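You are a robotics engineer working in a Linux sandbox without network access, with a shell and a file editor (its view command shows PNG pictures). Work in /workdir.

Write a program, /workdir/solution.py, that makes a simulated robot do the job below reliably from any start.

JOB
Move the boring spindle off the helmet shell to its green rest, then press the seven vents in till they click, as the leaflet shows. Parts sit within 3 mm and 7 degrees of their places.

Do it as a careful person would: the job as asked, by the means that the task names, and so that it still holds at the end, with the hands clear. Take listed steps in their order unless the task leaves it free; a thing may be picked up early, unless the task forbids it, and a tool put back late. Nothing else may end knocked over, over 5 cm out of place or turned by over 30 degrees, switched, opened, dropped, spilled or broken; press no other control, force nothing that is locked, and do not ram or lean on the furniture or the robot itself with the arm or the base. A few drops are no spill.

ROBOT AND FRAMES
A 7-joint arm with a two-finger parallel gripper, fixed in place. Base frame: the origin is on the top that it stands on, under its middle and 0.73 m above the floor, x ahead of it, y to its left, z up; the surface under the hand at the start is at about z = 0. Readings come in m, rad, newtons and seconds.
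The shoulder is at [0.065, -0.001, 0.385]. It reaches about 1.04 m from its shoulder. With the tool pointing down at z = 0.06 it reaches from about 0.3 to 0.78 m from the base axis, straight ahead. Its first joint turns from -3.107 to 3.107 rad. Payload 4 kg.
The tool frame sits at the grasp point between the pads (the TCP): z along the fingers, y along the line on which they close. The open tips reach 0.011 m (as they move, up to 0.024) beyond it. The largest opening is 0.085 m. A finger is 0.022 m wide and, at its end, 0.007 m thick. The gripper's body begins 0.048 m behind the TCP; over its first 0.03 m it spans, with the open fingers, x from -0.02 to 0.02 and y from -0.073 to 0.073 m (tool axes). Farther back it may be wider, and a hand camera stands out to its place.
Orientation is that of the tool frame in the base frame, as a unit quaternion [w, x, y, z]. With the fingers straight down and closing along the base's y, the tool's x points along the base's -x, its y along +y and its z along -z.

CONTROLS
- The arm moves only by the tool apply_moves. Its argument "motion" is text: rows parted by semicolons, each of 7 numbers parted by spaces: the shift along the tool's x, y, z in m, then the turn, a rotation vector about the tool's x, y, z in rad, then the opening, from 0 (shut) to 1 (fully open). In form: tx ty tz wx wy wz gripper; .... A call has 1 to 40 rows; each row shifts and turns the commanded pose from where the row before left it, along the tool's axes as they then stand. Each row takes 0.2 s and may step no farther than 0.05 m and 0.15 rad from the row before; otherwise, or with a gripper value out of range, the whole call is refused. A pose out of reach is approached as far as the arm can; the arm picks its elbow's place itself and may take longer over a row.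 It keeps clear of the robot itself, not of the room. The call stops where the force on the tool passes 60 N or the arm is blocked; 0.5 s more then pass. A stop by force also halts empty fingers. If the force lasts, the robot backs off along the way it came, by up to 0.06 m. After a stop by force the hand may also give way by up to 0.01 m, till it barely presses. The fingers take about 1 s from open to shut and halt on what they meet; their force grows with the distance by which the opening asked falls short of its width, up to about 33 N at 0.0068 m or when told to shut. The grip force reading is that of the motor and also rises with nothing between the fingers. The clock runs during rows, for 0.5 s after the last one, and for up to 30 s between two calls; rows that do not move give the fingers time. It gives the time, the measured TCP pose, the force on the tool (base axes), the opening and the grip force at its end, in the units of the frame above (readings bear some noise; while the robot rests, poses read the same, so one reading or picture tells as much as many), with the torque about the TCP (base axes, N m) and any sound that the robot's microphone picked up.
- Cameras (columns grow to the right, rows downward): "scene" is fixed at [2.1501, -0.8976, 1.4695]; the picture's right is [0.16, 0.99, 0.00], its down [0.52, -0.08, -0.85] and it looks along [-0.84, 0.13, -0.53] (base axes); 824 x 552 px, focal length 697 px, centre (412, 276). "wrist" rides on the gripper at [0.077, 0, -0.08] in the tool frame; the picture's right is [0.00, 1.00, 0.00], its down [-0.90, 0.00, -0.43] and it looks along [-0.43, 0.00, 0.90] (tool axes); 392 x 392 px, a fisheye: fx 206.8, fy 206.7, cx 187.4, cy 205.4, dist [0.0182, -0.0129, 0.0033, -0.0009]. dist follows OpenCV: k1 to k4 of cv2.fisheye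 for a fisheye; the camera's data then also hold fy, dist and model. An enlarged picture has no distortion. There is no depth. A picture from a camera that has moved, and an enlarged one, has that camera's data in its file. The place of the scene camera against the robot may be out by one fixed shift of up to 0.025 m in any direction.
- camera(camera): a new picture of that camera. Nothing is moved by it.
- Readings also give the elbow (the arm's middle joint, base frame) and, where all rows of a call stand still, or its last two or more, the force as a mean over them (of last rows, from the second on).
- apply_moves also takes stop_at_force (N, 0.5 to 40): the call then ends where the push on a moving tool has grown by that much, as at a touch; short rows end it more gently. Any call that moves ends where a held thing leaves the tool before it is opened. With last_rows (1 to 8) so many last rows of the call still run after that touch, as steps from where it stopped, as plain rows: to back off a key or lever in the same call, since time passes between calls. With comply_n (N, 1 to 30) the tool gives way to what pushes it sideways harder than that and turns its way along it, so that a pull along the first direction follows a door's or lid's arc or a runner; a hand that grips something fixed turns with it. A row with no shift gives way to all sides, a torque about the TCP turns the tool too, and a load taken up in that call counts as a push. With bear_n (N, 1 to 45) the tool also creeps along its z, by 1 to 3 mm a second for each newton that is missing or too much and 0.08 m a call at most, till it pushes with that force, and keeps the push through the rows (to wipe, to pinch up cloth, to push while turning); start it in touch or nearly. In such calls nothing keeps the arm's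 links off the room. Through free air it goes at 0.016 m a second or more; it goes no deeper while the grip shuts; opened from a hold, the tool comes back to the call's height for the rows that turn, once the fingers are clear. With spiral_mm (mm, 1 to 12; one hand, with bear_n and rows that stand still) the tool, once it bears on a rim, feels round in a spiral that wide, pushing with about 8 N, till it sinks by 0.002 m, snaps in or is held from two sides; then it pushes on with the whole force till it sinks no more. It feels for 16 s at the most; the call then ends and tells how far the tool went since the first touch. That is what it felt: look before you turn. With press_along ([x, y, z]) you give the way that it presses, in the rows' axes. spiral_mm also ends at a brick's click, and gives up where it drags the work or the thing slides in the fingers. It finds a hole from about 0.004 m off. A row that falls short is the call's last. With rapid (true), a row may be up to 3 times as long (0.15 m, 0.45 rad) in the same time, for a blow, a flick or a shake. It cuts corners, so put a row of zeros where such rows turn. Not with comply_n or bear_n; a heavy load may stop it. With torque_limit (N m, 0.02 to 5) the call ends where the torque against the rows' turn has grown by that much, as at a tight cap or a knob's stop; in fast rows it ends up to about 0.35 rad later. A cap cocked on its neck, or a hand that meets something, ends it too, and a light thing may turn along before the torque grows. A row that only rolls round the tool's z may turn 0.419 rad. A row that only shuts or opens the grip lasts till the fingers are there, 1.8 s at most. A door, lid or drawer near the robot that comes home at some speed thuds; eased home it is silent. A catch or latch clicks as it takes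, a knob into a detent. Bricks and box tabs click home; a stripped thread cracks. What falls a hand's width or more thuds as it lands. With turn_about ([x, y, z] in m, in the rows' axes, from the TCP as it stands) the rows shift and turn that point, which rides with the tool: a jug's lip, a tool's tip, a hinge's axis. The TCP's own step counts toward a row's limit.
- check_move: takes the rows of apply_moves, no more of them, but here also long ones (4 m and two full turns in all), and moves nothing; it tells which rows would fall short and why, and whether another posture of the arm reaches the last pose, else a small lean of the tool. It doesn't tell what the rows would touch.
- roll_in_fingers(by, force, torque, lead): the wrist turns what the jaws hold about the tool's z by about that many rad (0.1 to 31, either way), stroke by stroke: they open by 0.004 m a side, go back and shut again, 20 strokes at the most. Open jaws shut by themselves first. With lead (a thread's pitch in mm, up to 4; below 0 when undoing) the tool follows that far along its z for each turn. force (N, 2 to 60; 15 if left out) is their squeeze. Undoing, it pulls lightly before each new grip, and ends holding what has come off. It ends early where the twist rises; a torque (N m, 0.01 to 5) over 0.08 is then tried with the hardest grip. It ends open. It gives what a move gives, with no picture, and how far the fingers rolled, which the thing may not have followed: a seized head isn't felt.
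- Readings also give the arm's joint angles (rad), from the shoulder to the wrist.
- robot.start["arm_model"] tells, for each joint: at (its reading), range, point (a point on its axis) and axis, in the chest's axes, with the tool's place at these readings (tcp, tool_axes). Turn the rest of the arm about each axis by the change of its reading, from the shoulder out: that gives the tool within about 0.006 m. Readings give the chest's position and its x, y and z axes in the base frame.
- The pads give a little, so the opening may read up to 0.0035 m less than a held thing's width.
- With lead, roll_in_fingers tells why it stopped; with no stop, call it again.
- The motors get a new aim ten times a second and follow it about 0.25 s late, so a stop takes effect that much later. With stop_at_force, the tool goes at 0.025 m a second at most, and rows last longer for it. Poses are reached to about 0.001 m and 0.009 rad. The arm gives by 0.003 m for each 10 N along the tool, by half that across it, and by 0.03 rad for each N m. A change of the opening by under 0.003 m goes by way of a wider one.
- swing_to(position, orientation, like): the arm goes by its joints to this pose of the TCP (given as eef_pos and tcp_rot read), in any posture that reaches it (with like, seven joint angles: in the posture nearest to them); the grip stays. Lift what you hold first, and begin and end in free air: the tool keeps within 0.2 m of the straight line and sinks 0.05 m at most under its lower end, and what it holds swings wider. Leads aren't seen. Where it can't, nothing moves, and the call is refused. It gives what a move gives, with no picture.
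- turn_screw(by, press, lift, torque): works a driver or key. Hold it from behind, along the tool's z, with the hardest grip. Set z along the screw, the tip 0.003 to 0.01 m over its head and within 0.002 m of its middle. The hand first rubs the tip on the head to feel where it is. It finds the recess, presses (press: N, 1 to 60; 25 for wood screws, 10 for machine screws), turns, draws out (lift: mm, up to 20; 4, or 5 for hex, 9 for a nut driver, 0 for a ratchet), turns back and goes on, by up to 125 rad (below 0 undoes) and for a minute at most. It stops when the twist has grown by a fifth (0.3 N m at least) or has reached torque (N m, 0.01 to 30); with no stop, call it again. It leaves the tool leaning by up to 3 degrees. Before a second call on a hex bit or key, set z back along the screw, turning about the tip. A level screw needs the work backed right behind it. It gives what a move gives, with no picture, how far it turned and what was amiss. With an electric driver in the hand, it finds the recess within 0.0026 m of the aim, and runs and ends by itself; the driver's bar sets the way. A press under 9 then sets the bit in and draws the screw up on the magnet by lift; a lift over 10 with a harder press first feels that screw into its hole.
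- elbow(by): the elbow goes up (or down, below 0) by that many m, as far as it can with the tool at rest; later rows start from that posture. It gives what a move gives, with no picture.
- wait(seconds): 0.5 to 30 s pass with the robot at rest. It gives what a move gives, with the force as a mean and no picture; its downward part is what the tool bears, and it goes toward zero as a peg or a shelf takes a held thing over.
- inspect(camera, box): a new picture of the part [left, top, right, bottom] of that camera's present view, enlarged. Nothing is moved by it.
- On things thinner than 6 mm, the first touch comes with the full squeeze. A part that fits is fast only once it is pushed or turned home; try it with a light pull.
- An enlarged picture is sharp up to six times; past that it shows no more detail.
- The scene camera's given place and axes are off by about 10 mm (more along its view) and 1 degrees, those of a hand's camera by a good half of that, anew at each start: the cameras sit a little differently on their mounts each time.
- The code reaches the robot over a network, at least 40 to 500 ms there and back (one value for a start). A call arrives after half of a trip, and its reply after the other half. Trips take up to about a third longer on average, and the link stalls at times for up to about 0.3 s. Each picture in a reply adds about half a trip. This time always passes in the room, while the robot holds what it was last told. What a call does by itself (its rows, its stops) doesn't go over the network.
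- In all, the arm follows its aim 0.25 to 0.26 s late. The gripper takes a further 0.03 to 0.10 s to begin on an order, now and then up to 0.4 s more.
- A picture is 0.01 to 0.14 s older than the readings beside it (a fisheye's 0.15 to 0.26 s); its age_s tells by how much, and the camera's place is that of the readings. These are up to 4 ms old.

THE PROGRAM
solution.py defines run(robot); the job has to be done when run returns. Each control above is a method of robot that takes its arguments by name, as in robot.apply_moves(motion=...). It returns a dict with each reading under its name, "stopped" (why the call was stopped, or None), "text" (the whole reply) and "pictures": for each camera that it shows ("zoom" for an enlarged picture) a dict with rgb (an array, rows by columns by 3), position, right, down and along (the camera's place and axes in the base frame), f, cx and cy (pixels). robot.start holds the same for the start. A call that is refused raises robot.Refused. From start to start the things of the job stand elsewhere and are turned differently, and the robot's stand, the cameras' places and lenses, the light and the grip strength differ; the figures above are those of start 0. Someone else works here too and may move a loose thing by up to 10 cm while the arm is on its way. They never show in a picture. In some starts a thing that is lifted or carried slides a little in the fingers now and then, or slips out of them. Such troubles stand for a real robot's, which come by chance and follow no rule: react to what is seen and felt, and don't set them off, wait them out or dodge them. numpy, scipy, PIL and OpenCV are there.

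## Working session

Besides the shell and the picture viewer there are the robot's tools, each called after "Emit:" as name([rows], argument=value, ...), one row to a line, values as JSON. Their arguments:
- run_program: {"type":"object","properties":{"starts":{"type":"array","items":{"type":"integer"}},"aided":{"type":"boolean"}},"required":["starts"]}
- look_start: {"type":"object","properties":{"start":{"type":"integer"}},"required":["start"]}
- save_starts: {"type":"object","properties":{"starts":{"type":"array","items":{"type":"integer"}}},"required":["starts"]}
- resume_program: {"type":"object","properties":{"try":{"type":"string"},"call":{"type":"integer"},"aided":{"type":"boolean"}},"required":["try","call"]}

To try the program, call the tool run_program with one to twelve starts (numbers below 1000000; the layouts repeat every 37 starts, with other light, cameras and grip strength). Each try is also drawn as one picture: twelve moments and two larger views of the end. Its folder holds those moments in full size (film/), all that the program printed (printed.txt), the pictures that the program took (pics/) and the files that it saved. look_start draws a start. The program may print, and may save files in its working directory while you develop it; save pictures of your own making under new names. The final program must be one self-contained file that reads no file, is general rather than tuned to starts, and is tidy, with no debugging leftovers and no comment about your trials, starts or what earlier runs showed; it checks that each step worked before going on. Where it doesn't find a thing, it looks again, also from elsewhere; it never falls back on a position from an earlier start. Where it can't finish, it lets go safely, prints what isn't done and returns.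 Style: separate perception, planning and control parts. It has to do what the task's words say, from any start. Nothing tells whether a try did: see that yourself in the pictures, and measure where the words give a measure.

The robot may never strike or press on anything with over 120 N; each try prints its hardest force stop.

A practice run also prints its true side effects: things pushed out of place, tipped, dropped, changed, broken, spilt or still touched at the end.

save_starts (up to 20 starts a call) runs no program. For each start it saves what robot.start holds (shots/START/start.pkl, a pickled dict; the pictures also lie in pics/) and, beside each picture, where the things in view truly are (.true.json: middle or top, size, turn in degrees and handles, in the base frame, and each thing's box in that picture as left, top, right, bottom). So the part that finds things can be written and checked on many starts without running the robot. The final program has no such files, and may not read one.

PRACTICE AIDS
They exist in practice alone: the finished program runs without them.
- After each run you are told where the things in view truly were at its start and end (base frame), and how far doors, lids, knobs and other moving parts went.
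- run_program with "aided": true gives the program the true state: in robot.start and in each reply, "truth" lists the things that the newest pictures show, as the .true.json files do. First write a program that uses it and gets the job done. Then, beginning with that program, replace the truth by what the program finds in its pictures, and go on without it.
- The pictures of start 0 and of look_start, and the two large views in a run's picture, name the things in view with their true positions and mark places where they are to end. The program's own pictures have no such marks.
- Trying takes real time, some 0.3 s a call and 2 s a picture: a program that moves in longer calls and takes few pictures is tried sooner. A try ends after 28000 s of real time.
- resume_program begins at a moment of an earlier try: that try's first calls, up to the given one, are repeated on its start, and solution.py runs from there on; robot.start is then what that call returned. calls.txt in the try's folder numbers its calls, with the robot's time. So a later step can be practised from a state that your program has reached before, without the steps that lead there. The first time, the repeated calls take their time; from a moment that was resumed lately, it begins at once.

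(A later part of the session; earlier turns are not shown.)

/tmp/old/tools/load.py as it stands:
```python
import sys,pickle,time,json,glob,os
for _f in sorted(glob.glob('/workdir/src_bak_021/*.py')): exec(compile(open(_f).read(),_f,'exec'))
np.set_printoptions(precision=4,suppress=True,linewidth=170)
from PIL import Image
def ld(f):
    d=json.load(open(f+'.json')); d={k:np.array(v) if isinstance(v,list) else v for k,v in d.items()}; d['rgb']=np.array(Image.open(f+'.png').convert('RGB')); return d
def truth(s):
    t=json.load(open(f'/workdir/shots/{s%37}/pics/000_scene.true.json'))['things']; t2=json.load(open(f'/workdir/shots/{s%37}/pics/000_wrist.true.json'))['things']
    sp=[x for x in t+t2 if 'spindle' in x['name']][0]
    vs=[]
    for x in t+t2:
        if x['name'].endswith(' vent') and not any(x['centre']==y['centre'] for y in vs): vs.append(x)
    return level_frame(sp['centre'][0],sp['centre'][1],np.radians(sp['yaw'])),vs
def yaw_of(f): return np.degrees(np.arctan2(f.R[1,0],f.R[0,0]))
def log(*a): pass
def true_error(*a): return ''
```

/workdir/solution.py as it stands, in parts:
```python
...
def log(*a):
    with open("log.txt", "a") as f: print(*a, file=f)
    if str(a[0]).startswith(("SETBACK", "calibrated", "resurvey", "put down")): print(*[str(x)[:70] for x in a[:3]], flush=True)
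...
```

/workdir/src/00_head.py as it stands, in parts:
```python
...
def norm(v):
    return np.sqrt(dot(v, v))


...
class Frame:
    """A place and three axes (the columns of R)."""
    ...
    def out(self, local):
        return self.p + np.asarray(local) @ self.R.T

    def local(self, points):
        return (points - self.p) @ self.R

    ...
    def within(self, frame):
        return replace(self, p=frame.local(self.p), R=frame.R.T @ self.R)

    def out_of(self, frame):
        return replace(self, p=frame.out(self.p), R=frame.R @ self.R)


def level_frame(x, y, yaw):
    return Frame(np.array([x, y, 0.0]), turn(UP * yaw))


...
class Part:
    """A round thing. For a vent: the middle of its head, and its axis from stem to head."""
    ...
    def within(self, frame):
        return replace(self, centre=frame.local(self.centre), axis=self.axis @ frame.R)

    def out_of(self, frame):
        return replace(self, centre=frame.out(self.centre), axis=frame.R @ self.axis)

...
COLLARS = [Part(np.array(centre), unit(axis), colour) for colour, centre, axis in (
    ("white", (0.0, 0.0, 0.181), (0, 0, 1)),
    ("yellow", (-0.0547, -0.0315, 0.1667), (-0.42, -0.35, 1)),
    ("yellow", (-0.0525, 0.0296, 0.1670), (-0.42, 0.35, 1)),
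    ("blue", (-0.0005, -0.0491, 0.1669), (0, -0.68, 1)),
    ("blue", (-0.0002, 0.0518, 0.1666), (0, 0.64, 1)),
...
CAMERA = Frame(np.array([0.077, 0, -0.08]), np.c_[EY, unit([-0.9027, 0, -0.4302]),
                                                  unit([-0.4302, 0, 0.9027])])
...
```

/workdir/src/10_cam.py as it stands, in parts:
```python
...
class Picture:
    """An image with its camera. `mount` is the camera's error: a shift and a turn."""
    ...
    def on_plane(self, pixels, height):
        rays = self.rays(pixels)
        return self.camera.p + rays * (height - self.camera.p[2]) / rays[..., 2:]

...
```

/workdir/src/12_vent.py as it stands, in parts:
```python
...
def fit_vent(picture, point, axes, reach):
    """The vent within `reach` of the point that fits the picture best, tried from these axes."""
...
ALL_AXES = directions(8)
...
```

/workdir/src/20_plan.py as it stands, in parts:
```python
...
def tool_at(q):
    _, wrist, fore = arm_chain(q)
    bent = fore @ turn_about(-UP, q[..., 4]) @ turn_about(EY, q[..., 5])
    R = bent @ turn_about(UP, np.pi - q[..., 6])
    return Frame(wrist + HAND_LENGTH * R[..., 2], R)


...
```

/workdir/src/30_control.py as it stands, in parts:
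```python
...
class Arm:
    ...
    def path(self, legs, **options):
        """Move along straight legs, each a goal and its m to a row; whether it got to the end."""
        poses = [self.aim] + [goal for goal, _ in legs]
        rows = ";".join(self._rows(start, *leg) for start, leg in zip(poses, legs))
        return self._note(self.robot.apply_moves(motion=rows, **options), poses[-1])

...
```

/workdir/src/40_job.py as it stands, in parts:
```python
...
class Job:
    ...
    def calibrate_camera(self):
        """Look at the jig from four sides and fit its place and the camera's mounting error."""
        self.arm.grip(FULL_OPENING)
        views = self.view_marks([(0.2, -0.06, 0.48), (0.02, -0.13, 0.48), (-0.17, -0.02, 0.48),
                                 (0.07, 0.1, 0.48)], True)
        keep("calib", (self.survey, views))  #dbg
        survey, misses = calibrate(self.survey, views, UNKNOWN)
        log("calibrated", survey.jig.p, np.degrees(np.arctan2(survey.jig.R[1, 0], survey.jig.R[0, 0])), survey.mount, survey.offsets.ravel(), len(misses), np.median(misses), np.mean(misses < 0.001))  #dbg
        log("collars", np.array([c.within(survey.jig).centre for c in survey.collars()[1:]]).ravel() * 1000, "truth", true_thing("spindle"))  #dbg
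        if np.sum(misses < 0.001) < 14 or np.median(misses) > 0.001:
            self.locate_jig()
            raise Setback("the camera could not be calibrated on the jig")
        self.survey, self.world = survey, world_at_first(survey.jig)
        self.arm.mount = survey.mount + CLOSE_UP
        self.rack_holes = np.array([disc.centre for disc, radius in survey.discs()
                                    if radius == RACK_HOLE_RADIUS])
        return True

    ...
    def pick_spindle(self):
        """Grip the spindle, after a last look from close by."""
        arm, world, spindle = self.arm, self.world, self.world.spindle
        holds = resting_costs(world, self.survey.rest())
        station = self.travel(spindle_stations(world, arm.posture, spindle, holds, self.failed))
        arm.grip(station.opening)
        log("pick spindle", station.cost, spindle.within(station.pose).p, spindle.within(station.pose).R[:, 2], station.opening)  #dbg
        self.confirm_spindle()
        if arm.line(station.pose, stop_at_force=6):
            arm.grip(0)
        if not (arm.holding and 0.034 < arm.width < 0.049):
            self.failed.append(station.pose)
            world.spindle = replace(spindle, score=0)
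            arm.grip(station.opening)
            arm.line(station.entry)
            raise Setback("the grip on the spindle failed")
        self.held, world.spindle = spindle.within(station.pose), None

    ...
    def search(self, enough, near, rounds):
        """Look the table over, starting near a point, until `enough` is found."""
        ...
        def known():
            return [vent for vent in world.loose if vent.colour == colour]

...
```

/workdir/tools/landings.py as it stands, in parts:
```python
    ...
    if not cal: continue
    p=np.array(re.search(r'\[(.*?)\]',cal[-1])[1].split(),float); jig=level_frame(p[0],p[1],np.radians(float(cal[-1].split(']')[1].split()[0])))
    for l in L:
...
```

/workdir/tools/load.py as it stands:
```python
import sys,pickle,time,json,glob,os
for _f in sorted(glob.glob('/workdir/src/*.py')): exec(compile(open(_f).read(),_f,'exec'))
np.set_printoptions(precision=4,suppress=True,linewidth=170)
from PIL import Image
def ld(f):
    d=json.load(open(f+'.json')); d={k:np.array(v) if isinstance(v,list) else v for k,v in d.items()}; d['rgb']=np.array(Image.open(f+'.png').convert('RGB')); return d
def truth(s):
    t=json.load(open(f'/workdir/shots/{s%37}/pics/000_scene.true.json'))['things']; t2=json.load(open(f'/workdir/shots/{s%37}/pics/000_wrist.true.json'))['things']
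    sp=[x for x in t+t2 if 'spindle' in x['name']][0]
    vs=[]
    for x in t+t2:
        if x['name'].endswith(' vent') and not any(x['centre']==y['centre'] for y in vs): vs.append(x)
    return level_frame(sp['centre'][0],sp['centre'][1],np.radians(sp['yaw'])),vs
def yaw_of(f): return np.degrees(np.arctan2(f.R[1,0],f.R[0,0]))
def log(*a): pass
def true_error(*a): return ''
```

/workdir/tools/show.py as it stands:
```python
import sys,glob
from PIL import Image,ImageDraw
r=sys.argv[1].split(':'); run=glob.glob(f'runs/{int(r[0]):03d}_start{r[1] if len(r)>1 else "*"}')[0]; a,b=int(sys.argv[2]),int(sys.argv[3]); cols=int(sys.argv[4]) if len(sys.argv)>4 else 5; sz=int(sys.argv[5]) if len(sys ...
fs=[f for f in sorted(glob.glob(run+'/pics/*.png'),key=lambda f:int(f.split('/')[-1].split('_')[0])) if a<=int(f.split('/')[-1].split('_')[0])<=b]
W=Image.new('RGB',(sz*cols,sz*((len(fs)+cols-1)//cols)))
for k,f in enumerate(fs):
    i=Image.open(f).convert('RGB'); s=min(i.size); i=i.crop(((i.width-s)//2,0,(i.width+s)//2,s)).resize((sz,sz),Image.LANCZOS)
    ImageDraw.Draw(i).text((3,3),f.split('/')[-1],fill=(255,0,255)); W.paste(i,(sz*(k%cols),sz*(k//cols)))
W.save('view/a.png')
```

```bash
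cd /workdir; cp final_029.py solution.py; cat > /tmp/an.py <<'E'
import glob,re,collections,numpy as np
G=collections.defaultdict(list)
for f in glob.glob('runs/033*/log.txt'):
    for l in open(f):
        if l.startswith('DROP'):
            w=l.split(); name,speed,x0=w[1],float(w[2]),float(w[4]); tr=eval(l[l.index('['):])
            G[(name,speed)].append((x0,tr))
for k in sorted(G):
    s=[]
    for x0,tr in G[k]:
        e=tr[-1]
        if e is None: s.append((9,'none'+str([t and t[0][:2] for t in tr])))
        elif e[0][2]<-0.01: s.append((9,'FLOOR'))
        else:
            d=np.array(e[0][:2])-(x0,-0.235); s.append((np.hypot(*d),f'({d[0]*100:.0f},{d[1]*100:.0f}){"S" if 80<e[1]<100 else "" if e[1]<5 else "D" if e[1]>175 else "t"}'))
    s.sort(); print(k,len(s),'median %.3f'%np.median([a for a,_ in s]),' '.join(b for _,b in s))
for k in sorted(G):
    for x0,tr in G[k]:
        if tr[0] and tr[-1] and np.hypot(*(np.array(tr[0][0][:2])-tr[-1][0][:2]))>0.02: print(k,x0,tr)
E
python /tmp/an.py
```

```text
('down', 0.05) 7 median 0.025 (-1,-0)D (1,-0)D (2,0)D (-1,-2)t (1,2)D (-5,3)S (8,9)t
('down', 0.16) 13 median 0.026 (-1,0)D (1,1)D (1,1)D (1,0)D (1,1)D (2,-0)D (3,0)D (-1,3)S (1,3)S (5,5)S (3,-7)S (-9,5)D (10,-6)S
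('side_x', 0.05) 20 median 0.055 (0,-0)S (-1,0)S (1,-0)S (1,-0)S (0,2)D (-1,-3)D (2,3)D (2,3)t (-1,-4)S (-1,5)D (0,6)t (-1,6)D (1,-6)S (3,5)D (5,4)S (-3,6)S (2,-8)D (1,-9)D (0,-10)D (10,3)S
('side_x', 0.16) 36 median 0.058 (1,0)S (-1,-0)t (1,-0)S (1,0)S (1,-0)S (-2,-1)t (-1,2)t (2,-1)D (1,2)D (1,3) (-0,3)D (1,-3)D (1,4)D (-1,-4)S (-2,4)S (-4,0)D (3,-5)t (1,-6)S (0,6)D (1,6)D (3,6)S (4,5)t (-0,-8)D (3,-8)D (1,-9)D (-9,3)S (4,-8)D (1,-10)D (-9,-5)t (8,-8)S (-12,4)S (-9,-9)t (7,-10)S (-14,-3)S (-2,-17)t (-22,-1)S
('side_y', 0.05) 5 median 0.118 (4,0)S (-9,-1)D (-0,-12)S (-13,-3)D (-16,2)t
('side_y', 0.16) 23 median 0.068 (2,-0)S (2,0)t (3,-0)D (2,-4)t (4,0)D (-3,-4)t (-5,0)D (-6,-1)D (-4,-4)t (-6,1)D (-7,-0)D (-7,1)D (-8,-1)D (-9,0)D (-6,-6)D (-9,-0)D (-10,-0)D (-10,-1)D (-11,3)S (-12,-0) (-11,5)S (-14,-1)D (-14,-4)t
('tilt30', 0.05) 13 median 0.044 (1,1) (3,-1)S (-2,-2)D (0,-4)D (4,-1)t (0,-4)D (2,-4)D (3,-4)D (0,-5)D (-0,-5)D (-4,3)D (1,-7)t (4,-7)D
('tilt30', 0.16) 13 median 0.041 (-1,0)S (1,-1)S (-1,2)t (-2,0)S (-1,-4)D (-2,-4)D (-2,-4)D (-2,-4)D (-4,-3)D (-1,-5)D (-5,-2)t (-3,-5)D (-4,-8)t
('tilt60', 0.05) 8 median 0.040 (0,-0)t (0,-1)t (-2,-1)S (2,3)S (1,4)S (0,-4)S (2,5)t (4,5)D
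('tilt60', 0.16) 11 median 0.035 (1,-1)t (-1,0)S (1,-1)t (1,-0)t (-2,-1)t (0,3)D (3,3)D (4,3)t (4,2)D (5,2)D (2,6)
('up', 0.05) 14 median 0.046 (1,0) (-1,-0)t (1,-2)t (-2,1)D (-2,-2)S (-3,3)S (4,2)D (4,-2)D (0,-5)S (5,-0)S (1,-5)S (-6,-1)S (-7,-0)t (5,-9)D
('up', 0.16) 12 median 0.057 (-0,-2)S (4,1)t (-5,1)t (1,5)S (2,5)D (5,3)D (4,-4)D (6,1)D (7,-0)D (-9,-3) (-12,4)D FLOOR
('side_x', 0.16) 0.272 [([0.279, -0.391, 0.011], 61), ([0.249, -0.406, 0.011], 61), ([0.249, -0.406, 0.011], 61), ([0.249, -0.406, 0.011], 61)]
('side_y', 0.16) 0.272 [([0.12, -0.255, 0.011], 61), ([0.128, -0.276, 0.011], 61), ([0.128, -0.276, 0.011], 61), ([0.128, -0.276, 0.011], 61)]
('tilt30', 0.16) 0.272 [([0.194, -0.246, 0.011], 61), ([0.223, -0.25, 0.011], 61), ([0.223, -0.25, 0.011], 61), ([0.223, -0.25, 0.011], 61)]
```

```bash
cd /workdir; for s in 76 78 81 86; do echo == $s; grep -n "left the tool\|thud\|^DROP.*-0.7\|SETBACK" runs/033_start$s/log.txt | grep -v "^[0-9]*:DROP.*0.011\]" | cut -c1-250; done; python tools/slips.py 33
```

```text
== 76
317:   move [0.7213 0.0751 0.063 ] miss [-63.1044  95.1509  15.0009] F [-0.7, -0.8, 0.9] w 0.0 q [-0.026, 1.11, 0.003, 1.367, -0.946, 0.838, 0.482] t 653.2 the held thing left the tool; the commanded pose is now the 
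318:SETBACK what was held slipped out of the fingers
388:SETBACK the vent has been moved
508:SETBACK the vent has been moved
639:   move [0.6637 0.1758 0.0885] miss [ 18.2983   2.5539 -10.0252] F [0.3, -0.1, -0.1] w 0.0001 q [0.365, 1.04, 0.29, 1.339, -0.641, 0.663, 0.246] t 1214.3 the held thing left the tool; the commanded pose is now the 
640:SETBACK what was held slipped out of the fingers
1020:   move [0.7245 0.0771 0.0631] miss [-3.2843 26.344  11.6929] F [0.5, 0.1, -0.4] w 0.0 q [0.052, 1.18, 0.103, 0.988, -0.496, 0.99, -0.002] t 1900.9 the held thing left the tool; the commanded pose is now the 
1021:SETBACK what was held slipped out of the fingers
== 78
160:SETBACK the grip on the vent failed
215:   move [0.5227 0.0807 0.1561] miss [-2.6533  2.5693  1.301 ] F [-0.3, 0.4, -0.5] w 0.0509 q [-1.161, 1.475, -1.147, 2.124, 1.271, 0.124, 1.244] t 384.3   thud, thud
216:DROP up 0.16 from 0.272 -0.235 [([0.508, -0.785, -0.715], 150), ([0.521, -0.8, -0.719], 180), ([0.521, -0.8, -0.719], 180), ([0.521, -0.8, -0.719], 180)]
== 81
63:SETBACK the grip on the vent failed
66:SETBACK the vent has been moved
159:   move [0.5173 0.1527 0.0794] miss [-7.9845 -8.7054 -5.6915] F [0.1, 0.0, -0.2] w 0.0 q [0.483, 0.956, 0.513, 1.714, -0.888, 0.864, -1.162] t 310.3 the held thing left the tool; the commanded pose is now the 
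160:SETBACK what was held slipped out of the fingers
210:   move [0.7189 0.0973 0.0623] miss [-11.1273  19.8008   5.0912] F [0.6, -1.2, -0.9] w 0.0 q [0.283, 1.26, -0.026, 0.799, 0.295, 1.18, 1.096] t 389.1 the held thing left the tool; the commanded pose is now the   thud
211:SETBACK what was held slipped out of the fingers
239:   move [0.7189 0.1054 0.063 ] miss [-42.9078  52.8411  12.4671] F [1.1, -2.5, -0.2] w 0.0 q [0.684, 1.337, 0.461, 0.831, 0.164, 1.229, 1.229] t 428.9 the held thing left the tool; the commanded pose is now the 
240:SETBACK what was held slipped out of the fingers
528:   move [0.6934 0.1322 0.0693] miss [-1.4532 -3.8756 -0.555 ] F [0.4, 0.3, 0.0] w 0.0001 q [0.302, 1.236, -0.009, 0.85, 0.251, 1.168, 0.661] t 889.7 the held thing left the tool; the commanded pose is now the 
529:SETBACK what was held slipped out of the fingers
== 86
142:   move [0.704  0.0558 0.067 ] miss [ 0.3649 -0.687   0.7158] F [0.4, -0.1, 0.2] w 0.0 q [0.033, 1.084, -0.387, 1.508, 1.4, 0.679, 1.328] t 315.2 the held thing left the tool; the commanded pose is now the 
143:SETBACK what was held slipped out of the fingers
163:   move [0.5804 0.0417 0.1666] miss [ 0.1029 -0.5479  1.3929] F [0.8, 0.2, 0.8] w 0.0515 q [-0.201, 0.716, -0.131, 1.758, -0.452, 0.572, 1.522] t 358.8   thud, thud
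190:   move [0.7659 0.0307 0.061 ] miss [ 0.0093  0.0808 -0.2029] F [0.7, -0.2, 0.0] w 0.0002 q [-0.318, 1.339, -0.002, 1.117, -1.286, 0.986, 2.299] t 417.1 the held thing left the tool; the commanded pose is now the 
191:SETBACK what was held slipped out of the fingers
296:SETBACK the vent has been moved
360:SETBACK the vent has been moved
415:   move [0.7655 0.0644 0.107 ] miss [-0.5463 -0.0538  0.6419] F [-0.2, -0.1, 0.2] w 0.0001 q [0.311, 1.414, -0.44, 1.014, 1.686, 1.433, -1.037] t 862.1 the held thing left the tool; the commanded pose is now the 
416:SETBACK what was held slipped out of the fingers
805:SETBACK what was held slipped out of the fingers
806:   move [0.5589 0.133  0.1389] miss [  1.2893   0.0136 -48.4063] F [1.3, 0.4, 1.8] w 0.0 q [0.365, 0.85, 0.349, 1.874, -1.183, 0.504, -0.935] t 1559.2 stopped in row 1: the held thing left the tool; the commande
807:   move [0.5602 0.133  0.0905] miss [-2.   0.  -1.9] F [1.0, -0.5, -0.1] w 0.0415 q [0.367, 0.853, 0.349, 1.874, -1.182, 0.506, -0.935] t 1560.9   thud, thud
837:   move [0.7396 0.1488 0.1176] miss [-0.211   0.5218  0.5585] F [0.7, -0.9, -0.5] w 0.0001 q [0.089, 1.161, -0.227, 0.855, 0.124, 1.051, 0.04] t 1623.3 the held thing left the tool; the commanded pose is now the 
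838:SETBACK what was held slipped out of the fingers
033_start86  315 at [ 0.3  -0.23  0.05] axis [ 0.9 -0.5 -0.1] way [ 0.5 -0.8 -0.2] -> (array([ 0.37, -0.18]), 1.0, 'd 0.09')
033_start86  417 at [ 0.36 -0.23  0.05] axis [ 0. -0.  1.] way [ 0.  -1.  -0.2] -> (array([0.28, 0.11]), 1.0, 'd 0.36')
033_start81  890 at [ 0.33 -0.21  0.05] axis [0.3 0.8 0.6] way [ 0.4  0.9 -0. ] -> (array([-0.32,  0.08]), 1.0, 'd 0.70')
033_start81  389 at [ 0.35 -0.22  0.05] axis [ 1.  -0.1  0. ] way [ 0.6 -0.8 -0.2] -> (array([ 0.25, -0.21]), 0.0, 'd 0.10')
033_start76 1901 at [ 0.35 -0.22  0.05] axis [-0.8  0.4 -0.4] way [ 0.3 -0.9 -0.4] -> (array([ 0.26, -0.19]), 0.5, 'd 0.10')
033_start76 1214 at [ 0.32 -0.15  0.06] axis [-0.8  0.1 -0.6] way [-0.9  0.2  0.2] -> (array([ 0.31, -0.29]), -1.0, 'd 0.14')
033_start81  310 at [ 0.15 -0.17  0.06] axis [-0.  -0.8  0.6] way [0.3 0.9 0.2] -> (array([-0.04, -0.18]), 1.0, 'd 0.19')
033_start76  653 at [ 0.29 -0.14  0.06] axis [-0.7  0.5 -0.4] way [ 0.6 -0.8 -0.1] -> (array([ 0.36, -0.04]), 1.0, 'd 0.13')
033_start81  429 at [ 0.32 -0.18  0.06] axis [ 0. -0.  1.] way [ 0.7 -0.7 -0.1] -> (array([-0.03,  0.17]), 0.9, 'd 0.49')
033_start86 1559 at [ 0.15 -0.13  0.07] axis [-0.3 -0.8  0.5] way [ 0. -0.  1.] -> (array([ 0.27, -0.2 ]), 1.0, 'd 0.14')
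033_start86 1623 at [ 0.32 -0.13  0.09] axis [-0.8 -0.2 -0.6] way [ 0.7 -0.6 -0.5] -> (array([ 0.29, -0.2 ]), 0.0, 'd 0.08')
033_start86  862 at [ 0.36 -0.23  0.1 ] axis [ 0.  -0.5  0.9] way [-0.1  0.1  1. ] -> (array([ 0.46, -0.22]), 0.0, 'd 0.10')
12 6
```

```bash
cd /workdir; ls runs/030_start101 runs/030_start101/pics | head -40 | tr '\n' ' '; python - <<'E'
exec(open('/workdir/tools/load.py').read())
import json
from PIL import Image
def pic(f):
    d=json.load(open(f+'.json')); d['rgb']=np.array(Image.open(f+'.png').convert('RGB')); return Picture(d)
def tool_of(p):
    return p
for run,n in (('029_start101',172),('029_start101',164),('029_start102',385),('029_start102',391)):
    p=pic(f'runs/{run}/pics/{n}_zoom'); R=p.given.R@CAMERA.R.T; t=Frame(p.given.p-R@CAMERA.p,R)
    print(run,n,t.p,R[:,2], R[:,1])
    if n in (164,385):
        v=fit_vent(p,t.out([0,0,0.02]),ALL_AXES,0.012); print('  vent',v.score,v.within(t).centre,v.within(t).axis,v.axis)
E
head -3 runs/030_start101/calls.txt; tail -3 runs/030_start101/calls.txt; head -3 runs/031_start101/calls.txt
```

```text
runs/030_start101: calls.txt film film.png pics printed.txt solution.py  runs/030_start101/pics: 168_wrist.json 168_wrist.png 169_scene.json 169_scene.png 170_wrist.json 170_wrist.png 171_scene.json 171_scene.png 172_wrist.json 172_wrist.png 173_scene.json 173_scene.png 174_wrist.json 174_wrist.png 175_scene.json 175_scene.png 176_wrist.json 176_wrist.png 177_scene.json 177_scene.png 178_wrist.json 178_wrist.png 179_scene.json 179_scene.png 180_wrist.json 180_wrist.png 181_scene.json 181_scene.png 182_wrist.json 182_wrist.png 183_scene.json 029_start101 172 [ 0.5335 -0.3148  0.1243] [ 0.6616  0.2014 -0.7223] [0.6005 0.4347 0.6712]
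029_start101 164 [ 0.5076 -0.3595  0.0545] [ 0.5482  0.1746 -0.8179] [-0.3046  0.9525 -0.0008]
  vent 0.8692362776120613 [-0.0037  0.0005  0.0217] [ 0.8199 -0.0012 -0.5725] [-0.9521 -0.3057 -0.0035]
029_start102 385 [0.5601 0.3779 0.0774] [-0.0786 -0.3343 -0.9392] [ 0.9716 -0.2366  0.0029]
  vent 0.7254827772183658 [-0.0069 -0.0001  0.0329] [ 0.9859  0.1581 -0.0551] [ 0.378   0.8804 -0.2863]
029_start102 391 [0.5545 0.2511 0.136 ] [-0.2219 -0.1099 -0.9689] [ 0.1008 -0.9909  0.0893]
1 2.3 s swing_to
2 3.5 s wait
3 3.7 s camera
162 288.5 s camera
163 288.8 s camera
164 289.1 s camera
1 2.3 s swing_to
2 3.5 s wait
3 3.7 s camera
```

```bash
cd /workdir; python tools/show.py 30:101 0 8 4 460; ls runs/030_start101/film
```

```text
00_0s.png
01_29s.png
02_56s.png
03_78s.png
04_114s.png
05_159s.png
06_202s.png
07_254s.png
08_283s.png
09_285s.png
10_287s.png
11_289s.pngTraceback (most recent call last):
    fh = fp.fileno()
         ^^^^^^^^^
AttributeError: '_idat' object has no attribute 'fileno'

During handling of the above exception, another exception occurred:

Traceback (most recent call last):
  File "/workdir/tools/show.py", line 9, in <module>
    W.save('view/a.png')
    ~~~~~~^^^^^^^^^^^^^^
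ValueError: cannot write empty image
```

```bash
cd /workdir; python - <<'E'
exec(open('/workdir/tools/load.py').read())
import json
from PIL import Image,ImageDraw
W=Image.new('RGB',(1500,900))
for k,n in enumerate([168,170,172]):
    W.paste(Image.open(f'runs/030_start101/pics/{n}_wrist.png').convert('RGB').resize((500,500),Image.LANCZOS),(500*k,0))
for k,n in enumerate([169,171,173]):
    W.paste(Image.open(f'runs/030_start101/pics/{n}_scene.png').convert('RGB').crop((460,200,760,440)).resize((500,400),Image.LANCZOS),(500*k,500))
W.save('view/a.png')
E
sed -n 136,148p runs/030_start101/calls.txt
```

```text
136 274.5 s inspect
137 278.3 s swing_to
138 281.6 s swing_to
139 281.8 s camera
140 282.1 s camera
141 282.4 s camera
142 282.7 s camera
143 283.0 s camera
144 283.3 s camera
145 283.6 s camera
146 283.9 s camera
147 284.1 s camera
148 284.4 s camera
```

View /workdir/view/a.png

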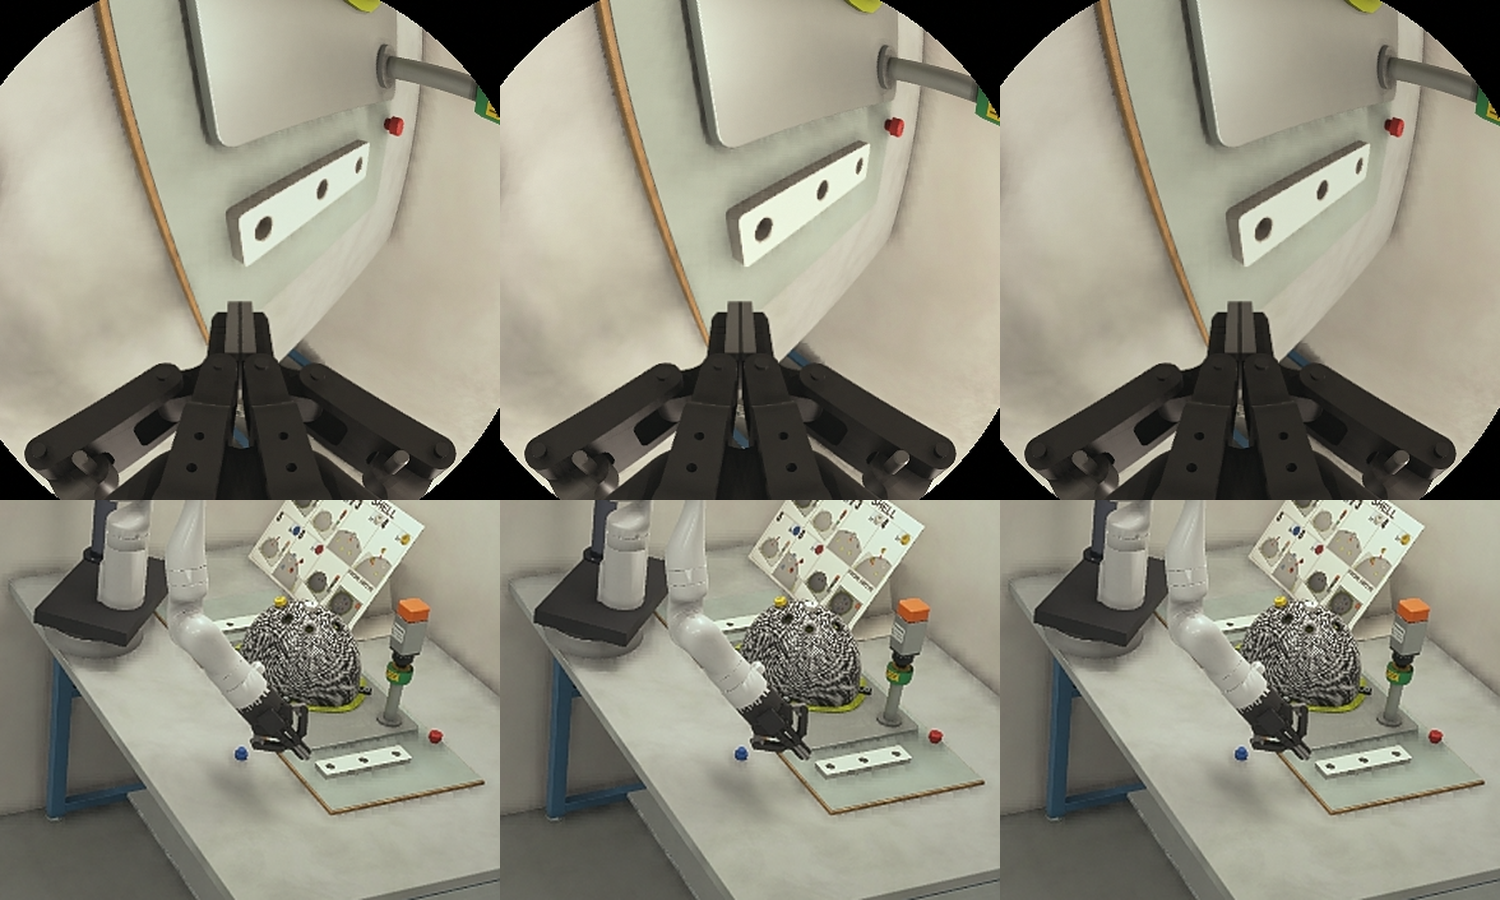

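```bash
cd /workdir; python - <<'E'
exec(open('/workdir/tools/load.py').read())
import json
from PIL import Image,ImageDraw
def im(n,c): return cv2.GaussianBlur(np.array(Image.open(f'runs/030_start101/pics/{n}_{c}.png').convert('RGB')).astype(np.float32),(0,0),1)
for c,ns,ref in (('scene',[169,171,173,175,177,179],193),('wrist',[168,170,172,174],192)):
    b=im(ref,c)
    for n in ns:
        a=im(n,c); d=(a[...,0]+a[...,1]-2*a[...,2])-(b[...,0]+b[...,1]-2*b[...,2]); 
        v,u=np.unravel_index(d.argmax(),d.shape); J=json.load(open(f'runs/030_start101/pics/{n}_{c}.json')); J['rgb']=a; P=Picture(J)
        jig=level_frame(0.453,0.010,np.radians(-45))
        print(c,n,(u,v),round(d.max()),'on table',jig.local(P.on_plane((u,v),0.012)).round(3),'on floor',jig.local(P.on_plane((u,v),-0.718)).round(3), J.get('age_s'))
E
```

```text
scene 169 (np.int64(659), np.int64(522)) 231 on table [ 0.826 -0.434  0.012] on floor [ 0.285  0.024 -0.718] 0.075
scene 171 (np.int64(520), np.int64(69)) 4 on table [-3.018  0.756  0.012] on floor [-5.515  1.82  -0.718] 0.097
scene 173 (np.int64(625), np.int64(519)) 4 on table [ 0.796 -0.508  0.012] on floor [ 0.241 -0.088 -0.718] 0.086
scene 175 (np.int64(116), np.int64(50)) 5 on table [-4.307 -2.024  0.012] on floor [-7.46  -2.375 -0.718] 0.098
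scene 177 (np.int64(83), np.int64(303)) 4 on table [-0.571 -1.883  0.012] on floor [-1.822 -2.162 -0.718] 0.077
scene 179 (np.int64(525), np.int64(29)) 4 on table [-4.168  1.265  0.012] on floor [-7.251  2.588 -0.718] 0.076
wrist 168 (np.int64(381), np.int64(87)) 47 on table [-0.095 -3.553  0.012] on floor [ -2.034 -26.497  -0.718] 0.225
wrist 170 (np.int64(124), np.int64(167)) 11 on table [ 0.253 -0.164  0.012] on floor [ 0.694  0.08  -0.718] 0.234
wrist 172 (np.int64(186), np.int64(342)) 4 on table [ 0.796 -0.198  0.012] on floor [ 4.948 -0.182 -0.718] 0.233
wrist 174 (np.int64(237), np.int64(287)) 3 on table [0.732 0.003 0.012] on floor [ 4.444  1.392 -0.718] 0.225
```

```bash
cd /workdir; python - <<'E'
from PIL import Image
W=Image.new('RGB',(1648,1104))
W.paste(Image.open('runs/030_start101/pics/169_scene.png').convert('RGB').crop((412,276,824,552)).resize((824,552),Image.LANCZOS),(0,0))
W.paste(Image.open('runs/030_start101/pics/171_scene.png').convert('RGB').crop((412,276,824,552)).resize((824,552),Image.LANCZOS),(824,0))
W=W.crop((0,0,1648,552)); W.save('view/a.png')
E
```

```text
(no output)
```

View /workdir/view/a.png

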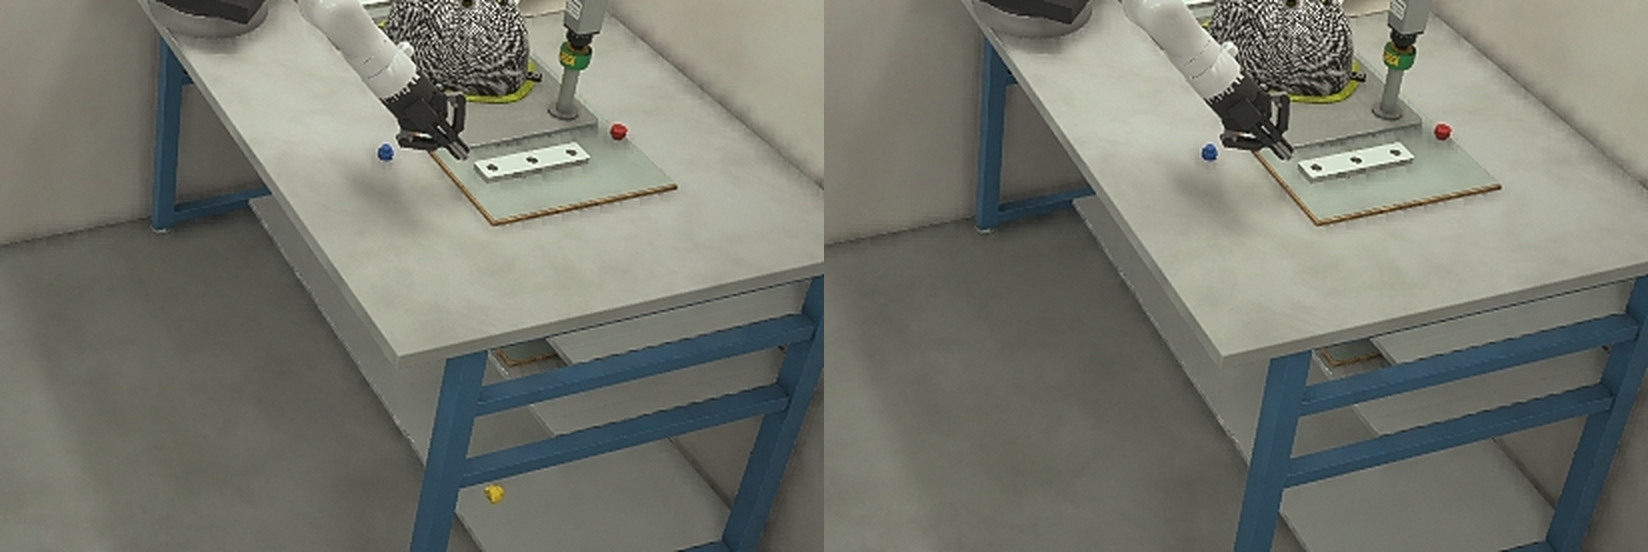

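```bash
cd /workdir; cat > tools/slips.py <<'E'
exec(open('/workdir/tools/load.py').read())
import re
out=[]; nruns=0; picks=0
arr=lambda s: np.array(s.replace(',',' ').split(),float)
for d in sorted(glob.glob('runs/0[0-9][0-9]_start*')):
    n=int(d[5:8])
    if not os.path.exists(d+'/log.txt') or not int(sys.argv[1])<=n<=int(sys.argv[2] if len(sys.argv)>2 else 999) or n in (27,28): continue
    L=open(d+'/log.txt').read().splitlines(); last=None
    cal=[l for l in L if l.startswith('calibrated')]
    if not cal: continue
    nruns+=1
    p=arr(re.search(r'\[(.*?)\]',cal[-1])[1]); jig=level_frame(p[0],p[1],np.radians(float(cal[-1].split(']')[1].split()[0])))
    here=None; held=None; known=[]; wants=[]; seats=jig.out([c.centre for c in COLLARS])
    for l in L:
        m=re.match(r'   move \[(.*?)\] miss \[(.*?)\].* q \[(.*?)\] t ([\d.]+)(.*)',l)
        if m:
            tool=tool_at(arr(m[3])); goal=arr(m[1]); tool.p=goal+arr(m[2])/1000
            if 'left the tool' in m[5] and held is not None and last:
                v=held.out_of(tool).within(jig)
                wants.append(dict(run=d[5:],t=float(m[4]),at=v.centre,axis=v.axis,roll=abs(tool.R[2,1]),down=-tool.R[2,2],col=last,end=None,held=held.centre)); out.append(wants[-1])
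            here=tool
        if l.startswith('pick spindle'): last=None
        m=re.match(r'in hand [\d.]+ \[(.*?)\] \[(.*?)\]',l)
        if m: held=Part(arr(m[1]),arr(m[2]))
        if l.startswith('SEAT') or l.startswith('DROP'): picks+=1
        m=re.match(r'pick (white|yellow|blue|red) \[(.*?)\] \[(.*?)\] cost ([\d.]+) held \[(.*?)\] \[(.*?)\]',l)
        if m: last=m[1]; held=Part(arr(m[5]),arr(m[6])); known.append((last,arr(m[2])))
        m=re.match(r'put down \[(.*?)\]',l)
        if m: known.append((last,arr(m[1])))
        m=re.match(r'  saw (\w+) ([\d.]+) \[(.*?)\] \[(.*?)\]',l)
        if m and float(m[2])>0.5:
            c=arr(m[3])
            if all(k!=m[1] or norm((c-x)[:2])>0.015 for k,x in known) and norm(seats-c).min()>0.025:
                for w in wants:
                    if w['end'] is None and w['col']==m[1]: w.update(end=jig.local(c),endz=arr(m[4])[2]); break
            known.append((m[1],c))
np.set_printoptions(precision=2,suppress=True)
rows=[]
for o in out: o['d']=9 if o['end'] is None else norm((o['end']-o['at'])[:2])
for o in sorted(out,key=lambda o:o['d']): print(o['run'].ljust(13),'%4.0f'%o['t'],'at',o['at'],'axis z %.1f'%o['axis'][2],'roll %.2f'%o['roll'],'down %.2f'%o['down'],(o['held']*1000).round(),'->', 'LOST?' if o['end'] is None else (o['end'][:2],round(o['endz'],1),'d %.2f'%o['d']))
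print(len(out),'slips',nruns,'runs',picks,'seated')
E
python tools/slips.py 16
```

```text
026_start86    367 at [ 0.06 -0.17  0.08] axis z 0.4 roll 0.62 down 0.71 [-4.  1. 19.] -> (array([ 0.07, -0.18]), np.float64(1.0), 'd 0.01')
033_start76   1214 at [ 0.32 -0.15  0.06] axis z -0.6 roll 0.17 down 0.97 [-6.  1. 23.] -> (array([ 0.31, -0.14]), np.float64(-1.0), 'd 0.01')
021_start43    534 at [-0.32  0.08  0.05] axis z 1.0 roll 0.01 down 0.82 [-8.  0. 20.] -> (array([-0.31,  0.08]), np.float64(1.0), 'd 0.02')
026_start95    214 at [ 0.12 -0.14  0.07] axis z 1.0 roll 0.26 down 0.81 [-4.  0. 19.] -> (array([ 0.11, -0.12]), np.float64(1.0), 'd 0.02')
019_start6     416 at [ 0.32 -0.11  0.07] axis z -0.3 roll 0.68 down 0.72 [-6.  1. 23.] -> (array([ 0.33, -0.08]), np.float64(-1.0), 'd 0.03')
025_start73    848 at [ 0.16 -0.08  0.09] axis z -0.2 roll 0.81 down 0.57 [-6. -0. 23.] -> (array([ 0.14, -0.06]), np.float64(-1.0), 'd 0.03')
023_start61    616 at [-0.32  0.12  0.05] axis z 1.0 roll 0.00 down 0.57 [ 1.  0. 18.] -> (array([-0.32,  0.14]), np.float64(-0.0), 'd 0.03')
020_start25    273 at [-0.16  0.07  0.15] axis z 0.9 roll 0.05 down 0.79 [ 8. -0. 21.] -> (array([-0.19,  0.08]), np.float64(0.3), 'd 0.03')
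019_start6     706 at [-0.21  0.06  0.08] axis z 0.5 roll 0.51 down 0.86 [ 1. -0. 17.] -> (array([-0.18,  0.05]), np.float64(0.5), 'd 0.03')
026_start92    382 at [ 0.21 -0.18  0.06] axis z 0.7 roll 0.61 down 0.74 [-4.  1. 19.] -> (array([ 0.22, -0.14]), np.float64(-0.0), 'd 0.04')
020_start29    200 at [ 0.32 -0.17  0.04] axis z 1.0 roll 0.01 down 0.94 [ 8.  0. 20.] -> (array([ 0.33, -0.21]), np.float64(-0.0), 'd 0.04')
017_start10    199 at [ 0.2  -0.05  0.1 ] axis z 0.5 roll 0.02 down 0.91 [ 7.  0. 20.] -> (array([ 0.22, -0.01]), np.float64(-1.0), 'd 0.05')
020_start32    277 at [-0.12 -0.19  0.14] axis z 1.0 roll 0.01 down 0.82 [ 7. -1. 21.] -> (array([-0.17, -0.18]), np.float64(0.0), 'd 0.05')
033_start76   1901 at [ 0.35 -0.22  0.05] axis z -0.4 roll 0.31 down 0.95 [-6.  1. 22.] -> (array([ 0.31, -0.19]), np.float64(0.4), 'd 0.05')
016_start2     605 at [ 0.17 -0.26  0.07] axis z 1.0 roll 0.00 down 0.94 [-8.  0. 20.] -> (array([ 0.12, -0.27]), np.float64(-1.0), 'd 0.06')
020_start35    358 at [-0.21 -0.01  0.08] axis z 1.0 roll 0.27 down 0.90 [ 7.  0. 20.] -> (array([-0.18, -0.06]), np.float64(0.0), 'd 0.06')
020_start25    242 at [-0.11  0.06  0.17] axis z 0.9 roll 0.39 down 0.92 [10.  0. 18.] -> (array([-0.17,  0.07]), np.float64(1.0), 'd 0.06')
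018_start27    523 at [ 0.18 -0.21  0.04] axis z 0.0 roll 0.01 down 0.82 [-7.  0. 24.] -> (array([ 0.19, -0.15]), np.float64(0.5), 'd 0.06')
020_start6     620 at [-0.24  0.09  0.12] axis z 1.0 roll 0.09 down 0.88 [-8. -1. 20.] -> (array([-0.3 ,  0.08]), np.float64(1.0), 'd 0.06')
026_start92    614 at [-0.27 -0.07  0.07] axis z 0.8 roll 0.44 down 0.87 [-7.  0. 20.] -> (array([-0.32, -0.11]), np.float64(1.0), 'd 0.06')
020_start34    139 at [-0.27  0.08  0.07] axis z 1.0 roll 0.07 down 0.96 [-8.  0. 19.] -> (array([-0.27,  0.01]), np.float64(1.0), 'd 0.06')
018_start10    384 at [0.16 0.27 0.06] axis z -0.9 roll 0.43 down 0.67 [-9. -1. 23.] -> (array([0.09, 0.3 ]), np.float64(0.5), 'd 0.07')
033_start81    890 at [ 0.33 -0.21  0.05] axis z 0.6 roll 0.09 down 0.97 [-7.  0. 20.] -> (array([ 0.4 , -0.21]), np.float64(1.0), 'd 0.07')
033_start86    417 at [ 0.36 -0.23  0.05] axis z 1.0 roll 0.00 down 0.57 [ 1. -0. 19.] -> (array([ 0.3 , -0.18]), np.float64(0.0), 'd 0.08')
025_start73   1111 at [ 0.08 -0.03  0.33] axis z 0.9 roll 0.26 down 0.96 [ 7. -0. 20.] -> (array([ 0.12, -0.09]), np.float64(-1.0), 'd 0.08')
018_start27    162 at [-0.12  0.08  0.15] axis z 1.0 roll 0.13 down 0.99 [-1.  0. 19.] -> (array([-0.18,  0.03]), np.float64(-0.0), 'd 0.08')
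025_start73    192 at [-0.13  0.16  0.13] axis z 1.0 roll 0.18 down 0.98 [-1. -1. 19.] -> (array([-0.22,  0.16]), np.float64(-0.6), 'd 0.09')
020_start34    307 at [ 0.17 -0.07  0.15] axis z 0.9 roll 0.19 down 0.87 [-0.  0. 18.] -> (array([ 0.25, -0.02]), np.float64(-0.1), 'd 0.09')
018_start27    281 at [-0.08  0.15  0.14] axis z 1.0 roll 0.04 down 1.00 [-1. -0. 20.] -> (array([-0.18,  0.15]), np.float64(1.0), 'd 0.10')
020_start6     656 at [-0.13  0.14  0.17] axis z 0.9 roll 0.26 down 0.88 [-8. -0. 20.] -> (array([-0.2 ,  0.05]), np.float64(0.5), 'd 0.10')
018_start2     292 at [ 0.14 -0.01  0.19] axis z 0.8 roll 0.06 down 0.81 [-0.  0. 19.] -> (array([ 0.25, -0.06]), np.float64(0.5), 'd 0.11')
019_start6     265 at [0.01 0.11 0.19] axis z 1.0 roll 0.07 down 0.86 [ 8.  1. 23.] -> (array([0.11, 0.17]), np.float64(1.0), 'd 0.11')
025_start75    466 at [ 0.19 -0.09  0.1 ] axis z 0.9 roll 0.25 down 0.93 [ 8.  1. 20.] -> (array([ 0.15, -0.21]), np.float64(-1.0), 'd 0.12')
026_start95    542 at [-0.09 -0.21  0.05] axis z 1.0 roll 0.20 down 0.93 [ 7.  0. 23.] -> (array([-0.19, -0.28]), np.float64(0.0), 'd 0.12')
021_start63    181 at [ 0.2  -0.1   0.13] axis z 1.0 roll 0.10 down 0.98 [-7.  0. 20.] -> (array([0.26, 0.02]), np.float64(0.0), 'd 0.13')
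019_start17    170 at [0.25 0.   0.2 ] axis z 1.0 roll 0.09 down 0.91 [ 7.  0. 22.] -> (array([0.35, 0.1 ]), np.float64(-0.0), 'd 0.14')
016_start27    237 at [ 0.2  -0.31  0.09] axis z 0.3 roll 0.72 down 0.68 [ 1.  0. 20.] -> (array([ 0.26, -0.18]), np.float64(0.5), 'd 0.15')
026_start93    444 at [ 0.14 -0.08  0.19] axis z 0.9 roll 0.33 down 0.94 [ 7.  0. 20.] -> (array([ 0.14, -0.23]), np.float64(-1.0), 'd 0.15')
026_start85    470 at [0.03 0.03 0.23] axis z 0.9 roll 0.25 down 0.96 [ 7. -0. 23.] -> (array([ 0.15, -0.1 ]), np.float64(0.0), 'd 0.17')
023_start70    405 at [-0.06 -0.23  0.04] axis z -0.9 roll 0.32 down 0.48 [-6. -1. 24.] -> (array([ 0.21, -0.24]), np.float64(0.0), 'd 0.26')
018_start27    659 at [-0.02  0.04  0.28] axis z 0.8 roll 0.50 down 0.74 [-8.  0. 20.] -> (array([0.29, 0.11]), np.float64(-0.0), 'd 0.32')
018_start27    564 at [ 0.15 -0.14  0.07] axis z -0.1 roll 0.45 down 0.79 [-6. -0. 25.] -> (array([-0.29,  0.09]), np.float64(1.0), 'd 0.50')
033_start81    310 at [ 0.15 -0.17  0.06] axis z 0.6 roll 0.14 down 0.97 [-7. -0. 19.] -> (array([-0.32,  0.13]), np.float64(1.0), 'd 0.55')
018_start27    485 at [-0.3   0.11  0.05] axis z 0.0 roll 0.03 down 1.00 [-2. -3. 18.] -> (array([ 0.2 , -0.27]), np.float64(-1.0), 'd 0.63')
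016_start2     646 at [ 0.18 -0.29  0.15] axis z 0.0 roll 0.29 down 0.81 [-7.  0. 24.] -> LOST?
016_start27    276 at [ 0.18 -0.24  0.08] axis z 0.8 roll 0.01 down 0.92 [ 0. -0. 22.] -> LOST?
020_start25    147 at [-0.19  0.08  0.06] axis z 1.0 roll 0.16 down 0.99 [-0. -0. 22.] -> LOST?
020_start26    976 at [-0.23  0.1   0.04] axis z 1.0 roll 0.00 down 0.97 [-8.  0. 20.] -> LOST?
020_start30    178 at [-0.06 -0.03  0.22] axis z 1.0 roll 0.08 down 0.83 [ 9.  1. 22.] -> LOST?
021_start43    560 at [-0.24  0.08  0.11] axis z 1.0 roll 0.10 down 0.87 [-7. -1. 18.] -> LOST?
023_start71    139 at [-0.28 -0.03  0.05] axis z 1.0 roll 0.00 down 0.97 [-8.  0. 20.] -> LOST?
033_start76    653 at [ 0.29 -0.14  0.06] axis z -0.4 roll 0.60 down 0.80 [-6.  0. 24.] -> LOST?
033_start81    389 at [ 0.35 -0.22  0.05] axis z 0.0 roll 0.01 down 0.97 [-2.  4. 16.] -> LOST?
033_start81    429 at [ 0.32 -0.18  0.06] axis z 1.0 roll 0.03 down 0.80 [-3.  0. 19.] -> LOST?
033_start86    315 at [ 0.3  -0.23  0.05] axis z -0.1 roll 0.06 down 0.87 [-6.  1. 24.] -> LOST?
033_start86    862 at [ 0.36 -0.23  0.1 ] axis z 0.9 roll 0.87 down 0.44 [-2.  5. 21.] -> LOST?
033_start86   1559 at [ 0.15 -0.13  0.07] axis z 0.5 roll 0.11 down 0.95 [-8.  0. 21.] -> LOST?
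033_start86   1623 at [ 0.32 -0.13  0.09] axis z -0.6 roll 0.09 down 0.99 [-5.  1. 23.] -> LOST?
58 slips 94 runs 715 seated
```

```bash
cd /workdir; cat > solution.py <<'E'
def run(robot):
    s = robot.start
    print(s["time_s"], s["eef_pos"], s["tcp_rot"], s["joint angles"], s["gripper_width"], s["grip_force"], s["stopped"])
E
```

```text
(no output)
```

Emit:
resume_program(try="029_start101", call=138)

```text
start 101: the program ran to its end; ended at 283 s after 0 calls; force stops 0; side effects: vent3 is still touched; picture: runs/034_start101/film.png
truly, at the start (base frame, m): boring spindle middle [0.453, 0.01, 0.242], turned -45.0 degrees; red vent middle [0.195, 0.133, 0.021], turned 84.0 degrees; blue vent middle [0.425, -0.295, 0.011], turned 58.0 degrees; yellow vent middle [0.152, 0.17, 0.021], turned 43.0 degrees; yellow vent middle [0.533, -0.353, 0.012], turned 107.0 degrees; blue vent middle [0.33, 0.165, 0.022], turned 22.0 degrees; red vent middle [0.739, -0.081, 0.021], turned 21.0 degrees; white vent middle [0.266, 0.263, 0.021], turned 142.0 degrees; helmet shell jig middle [0.478, -0.014, 0.095], turned -45.0 degrees; shell vent kit board middle [0.462, -0.005, 0.011], turned -45.0 degrees
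truly, at the end (base frame, m): boring spindle middle [0.649, -0.065, 0.206], turned -45.0 degrees; red vent middle [0.195, 0.133, 0.021], turned 84.0 degrees; blue vent middle [0.425, -0.295, 0.011], turned 58.0 degrees; yellow vent middle [0.39, 0.027, 0.168], turned 50.0 degrees; yellow vent middle [0.557, -0.317, 0.067], turned -135.0 degrees; red vent middle [0.739, -0.081, 0.021], turned 21.0 degrees; white vent middle [0.453, 0.01, 0.183], turned -31.0 degrees; shell vent kit board middle [0.462, -0.005, 0.011], turned -45.0 degrees; helmet shell jig middle [0.478, -0.014, 0.095], turned -45.0 degrees
283.1 [0.5377, -0.3147, 0.0795] [0.285, 0.665, 0.566, 0.395] [-1.201, 1.185, -0.271, 1.936, -2.018, 0.777, -1.719] 0.0237 30.1 None
```

Emit:
resume_program(try="029_start101", call=137)

```text
start 101: the program ran to its end; ended at 278 s after 0 calls; force stops 0; side effects: vent3 is still touched; picture: runs/035_start101/film.png
truly, at the start (base frame, m): boring spindle middle [0.453, 0.01, 0.242], turned -45.0 degrees; red vent middle [0.195, 0.133, 0.021], turned 84.0 degrees; blue vent middle [0.425, -0.295, 0.011], turned 58.0 degrees; yellow vent middle [0.152, 0.17, 0.021], turned 43.0 degrees; yellow vent middle [0.533, -0.353, 0.012], turned 107.0 degrees; blue vent middle [0.33, 0.165, 0.022], turned 22.0 degrees; red vent middle [0.739, -0.081, 0.021], turned 21.0 degrees; white vent middle [0.266, 0.263, 0.021], turned 142.0 degrees; helmet shell jig middle [0.478, -0.014, 0.095], turned -45.0 degrees; shell vent kit board middle [0.462, -0.005, 0.011], turned -45.0 degrees
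truly, at the end (base frame, m): boring spindle middle [0.649, -0.065, 0.206], turned -45.0 degrees; red vent middle [0.195, 0.133, 0.021], turned 84.0 degrees; blue vent middle [0.425, -0.295, 0.011], turned 58.0 degrees; yellow vent middle [0.39, 0.027, 0.168], turned 50.0 degrees; yellow vent middle [0.527, -0.343, 0.05], turned -117.0 degrees; red vent middle [0.739, -0.081, 0.021], turned 21.0 degrees; white vent middle [0.453, 0.01, 0.183], turned -31.0 degrees; shell vent kit board middle [0.462, -0.005, 0.011], turned -45.0 degrees; helmet shell jig middle [0.478, -0.014, 0.095], turned -45.0 degrees
278.3 [0.5092, -0.3478, 0.064] [0.329, 0.031, 0.936, 0.122] [-1.051, 1.066, -0.054, 1.695, -1.321, 0.675, -0.988] 0.0237 30.1 None
```

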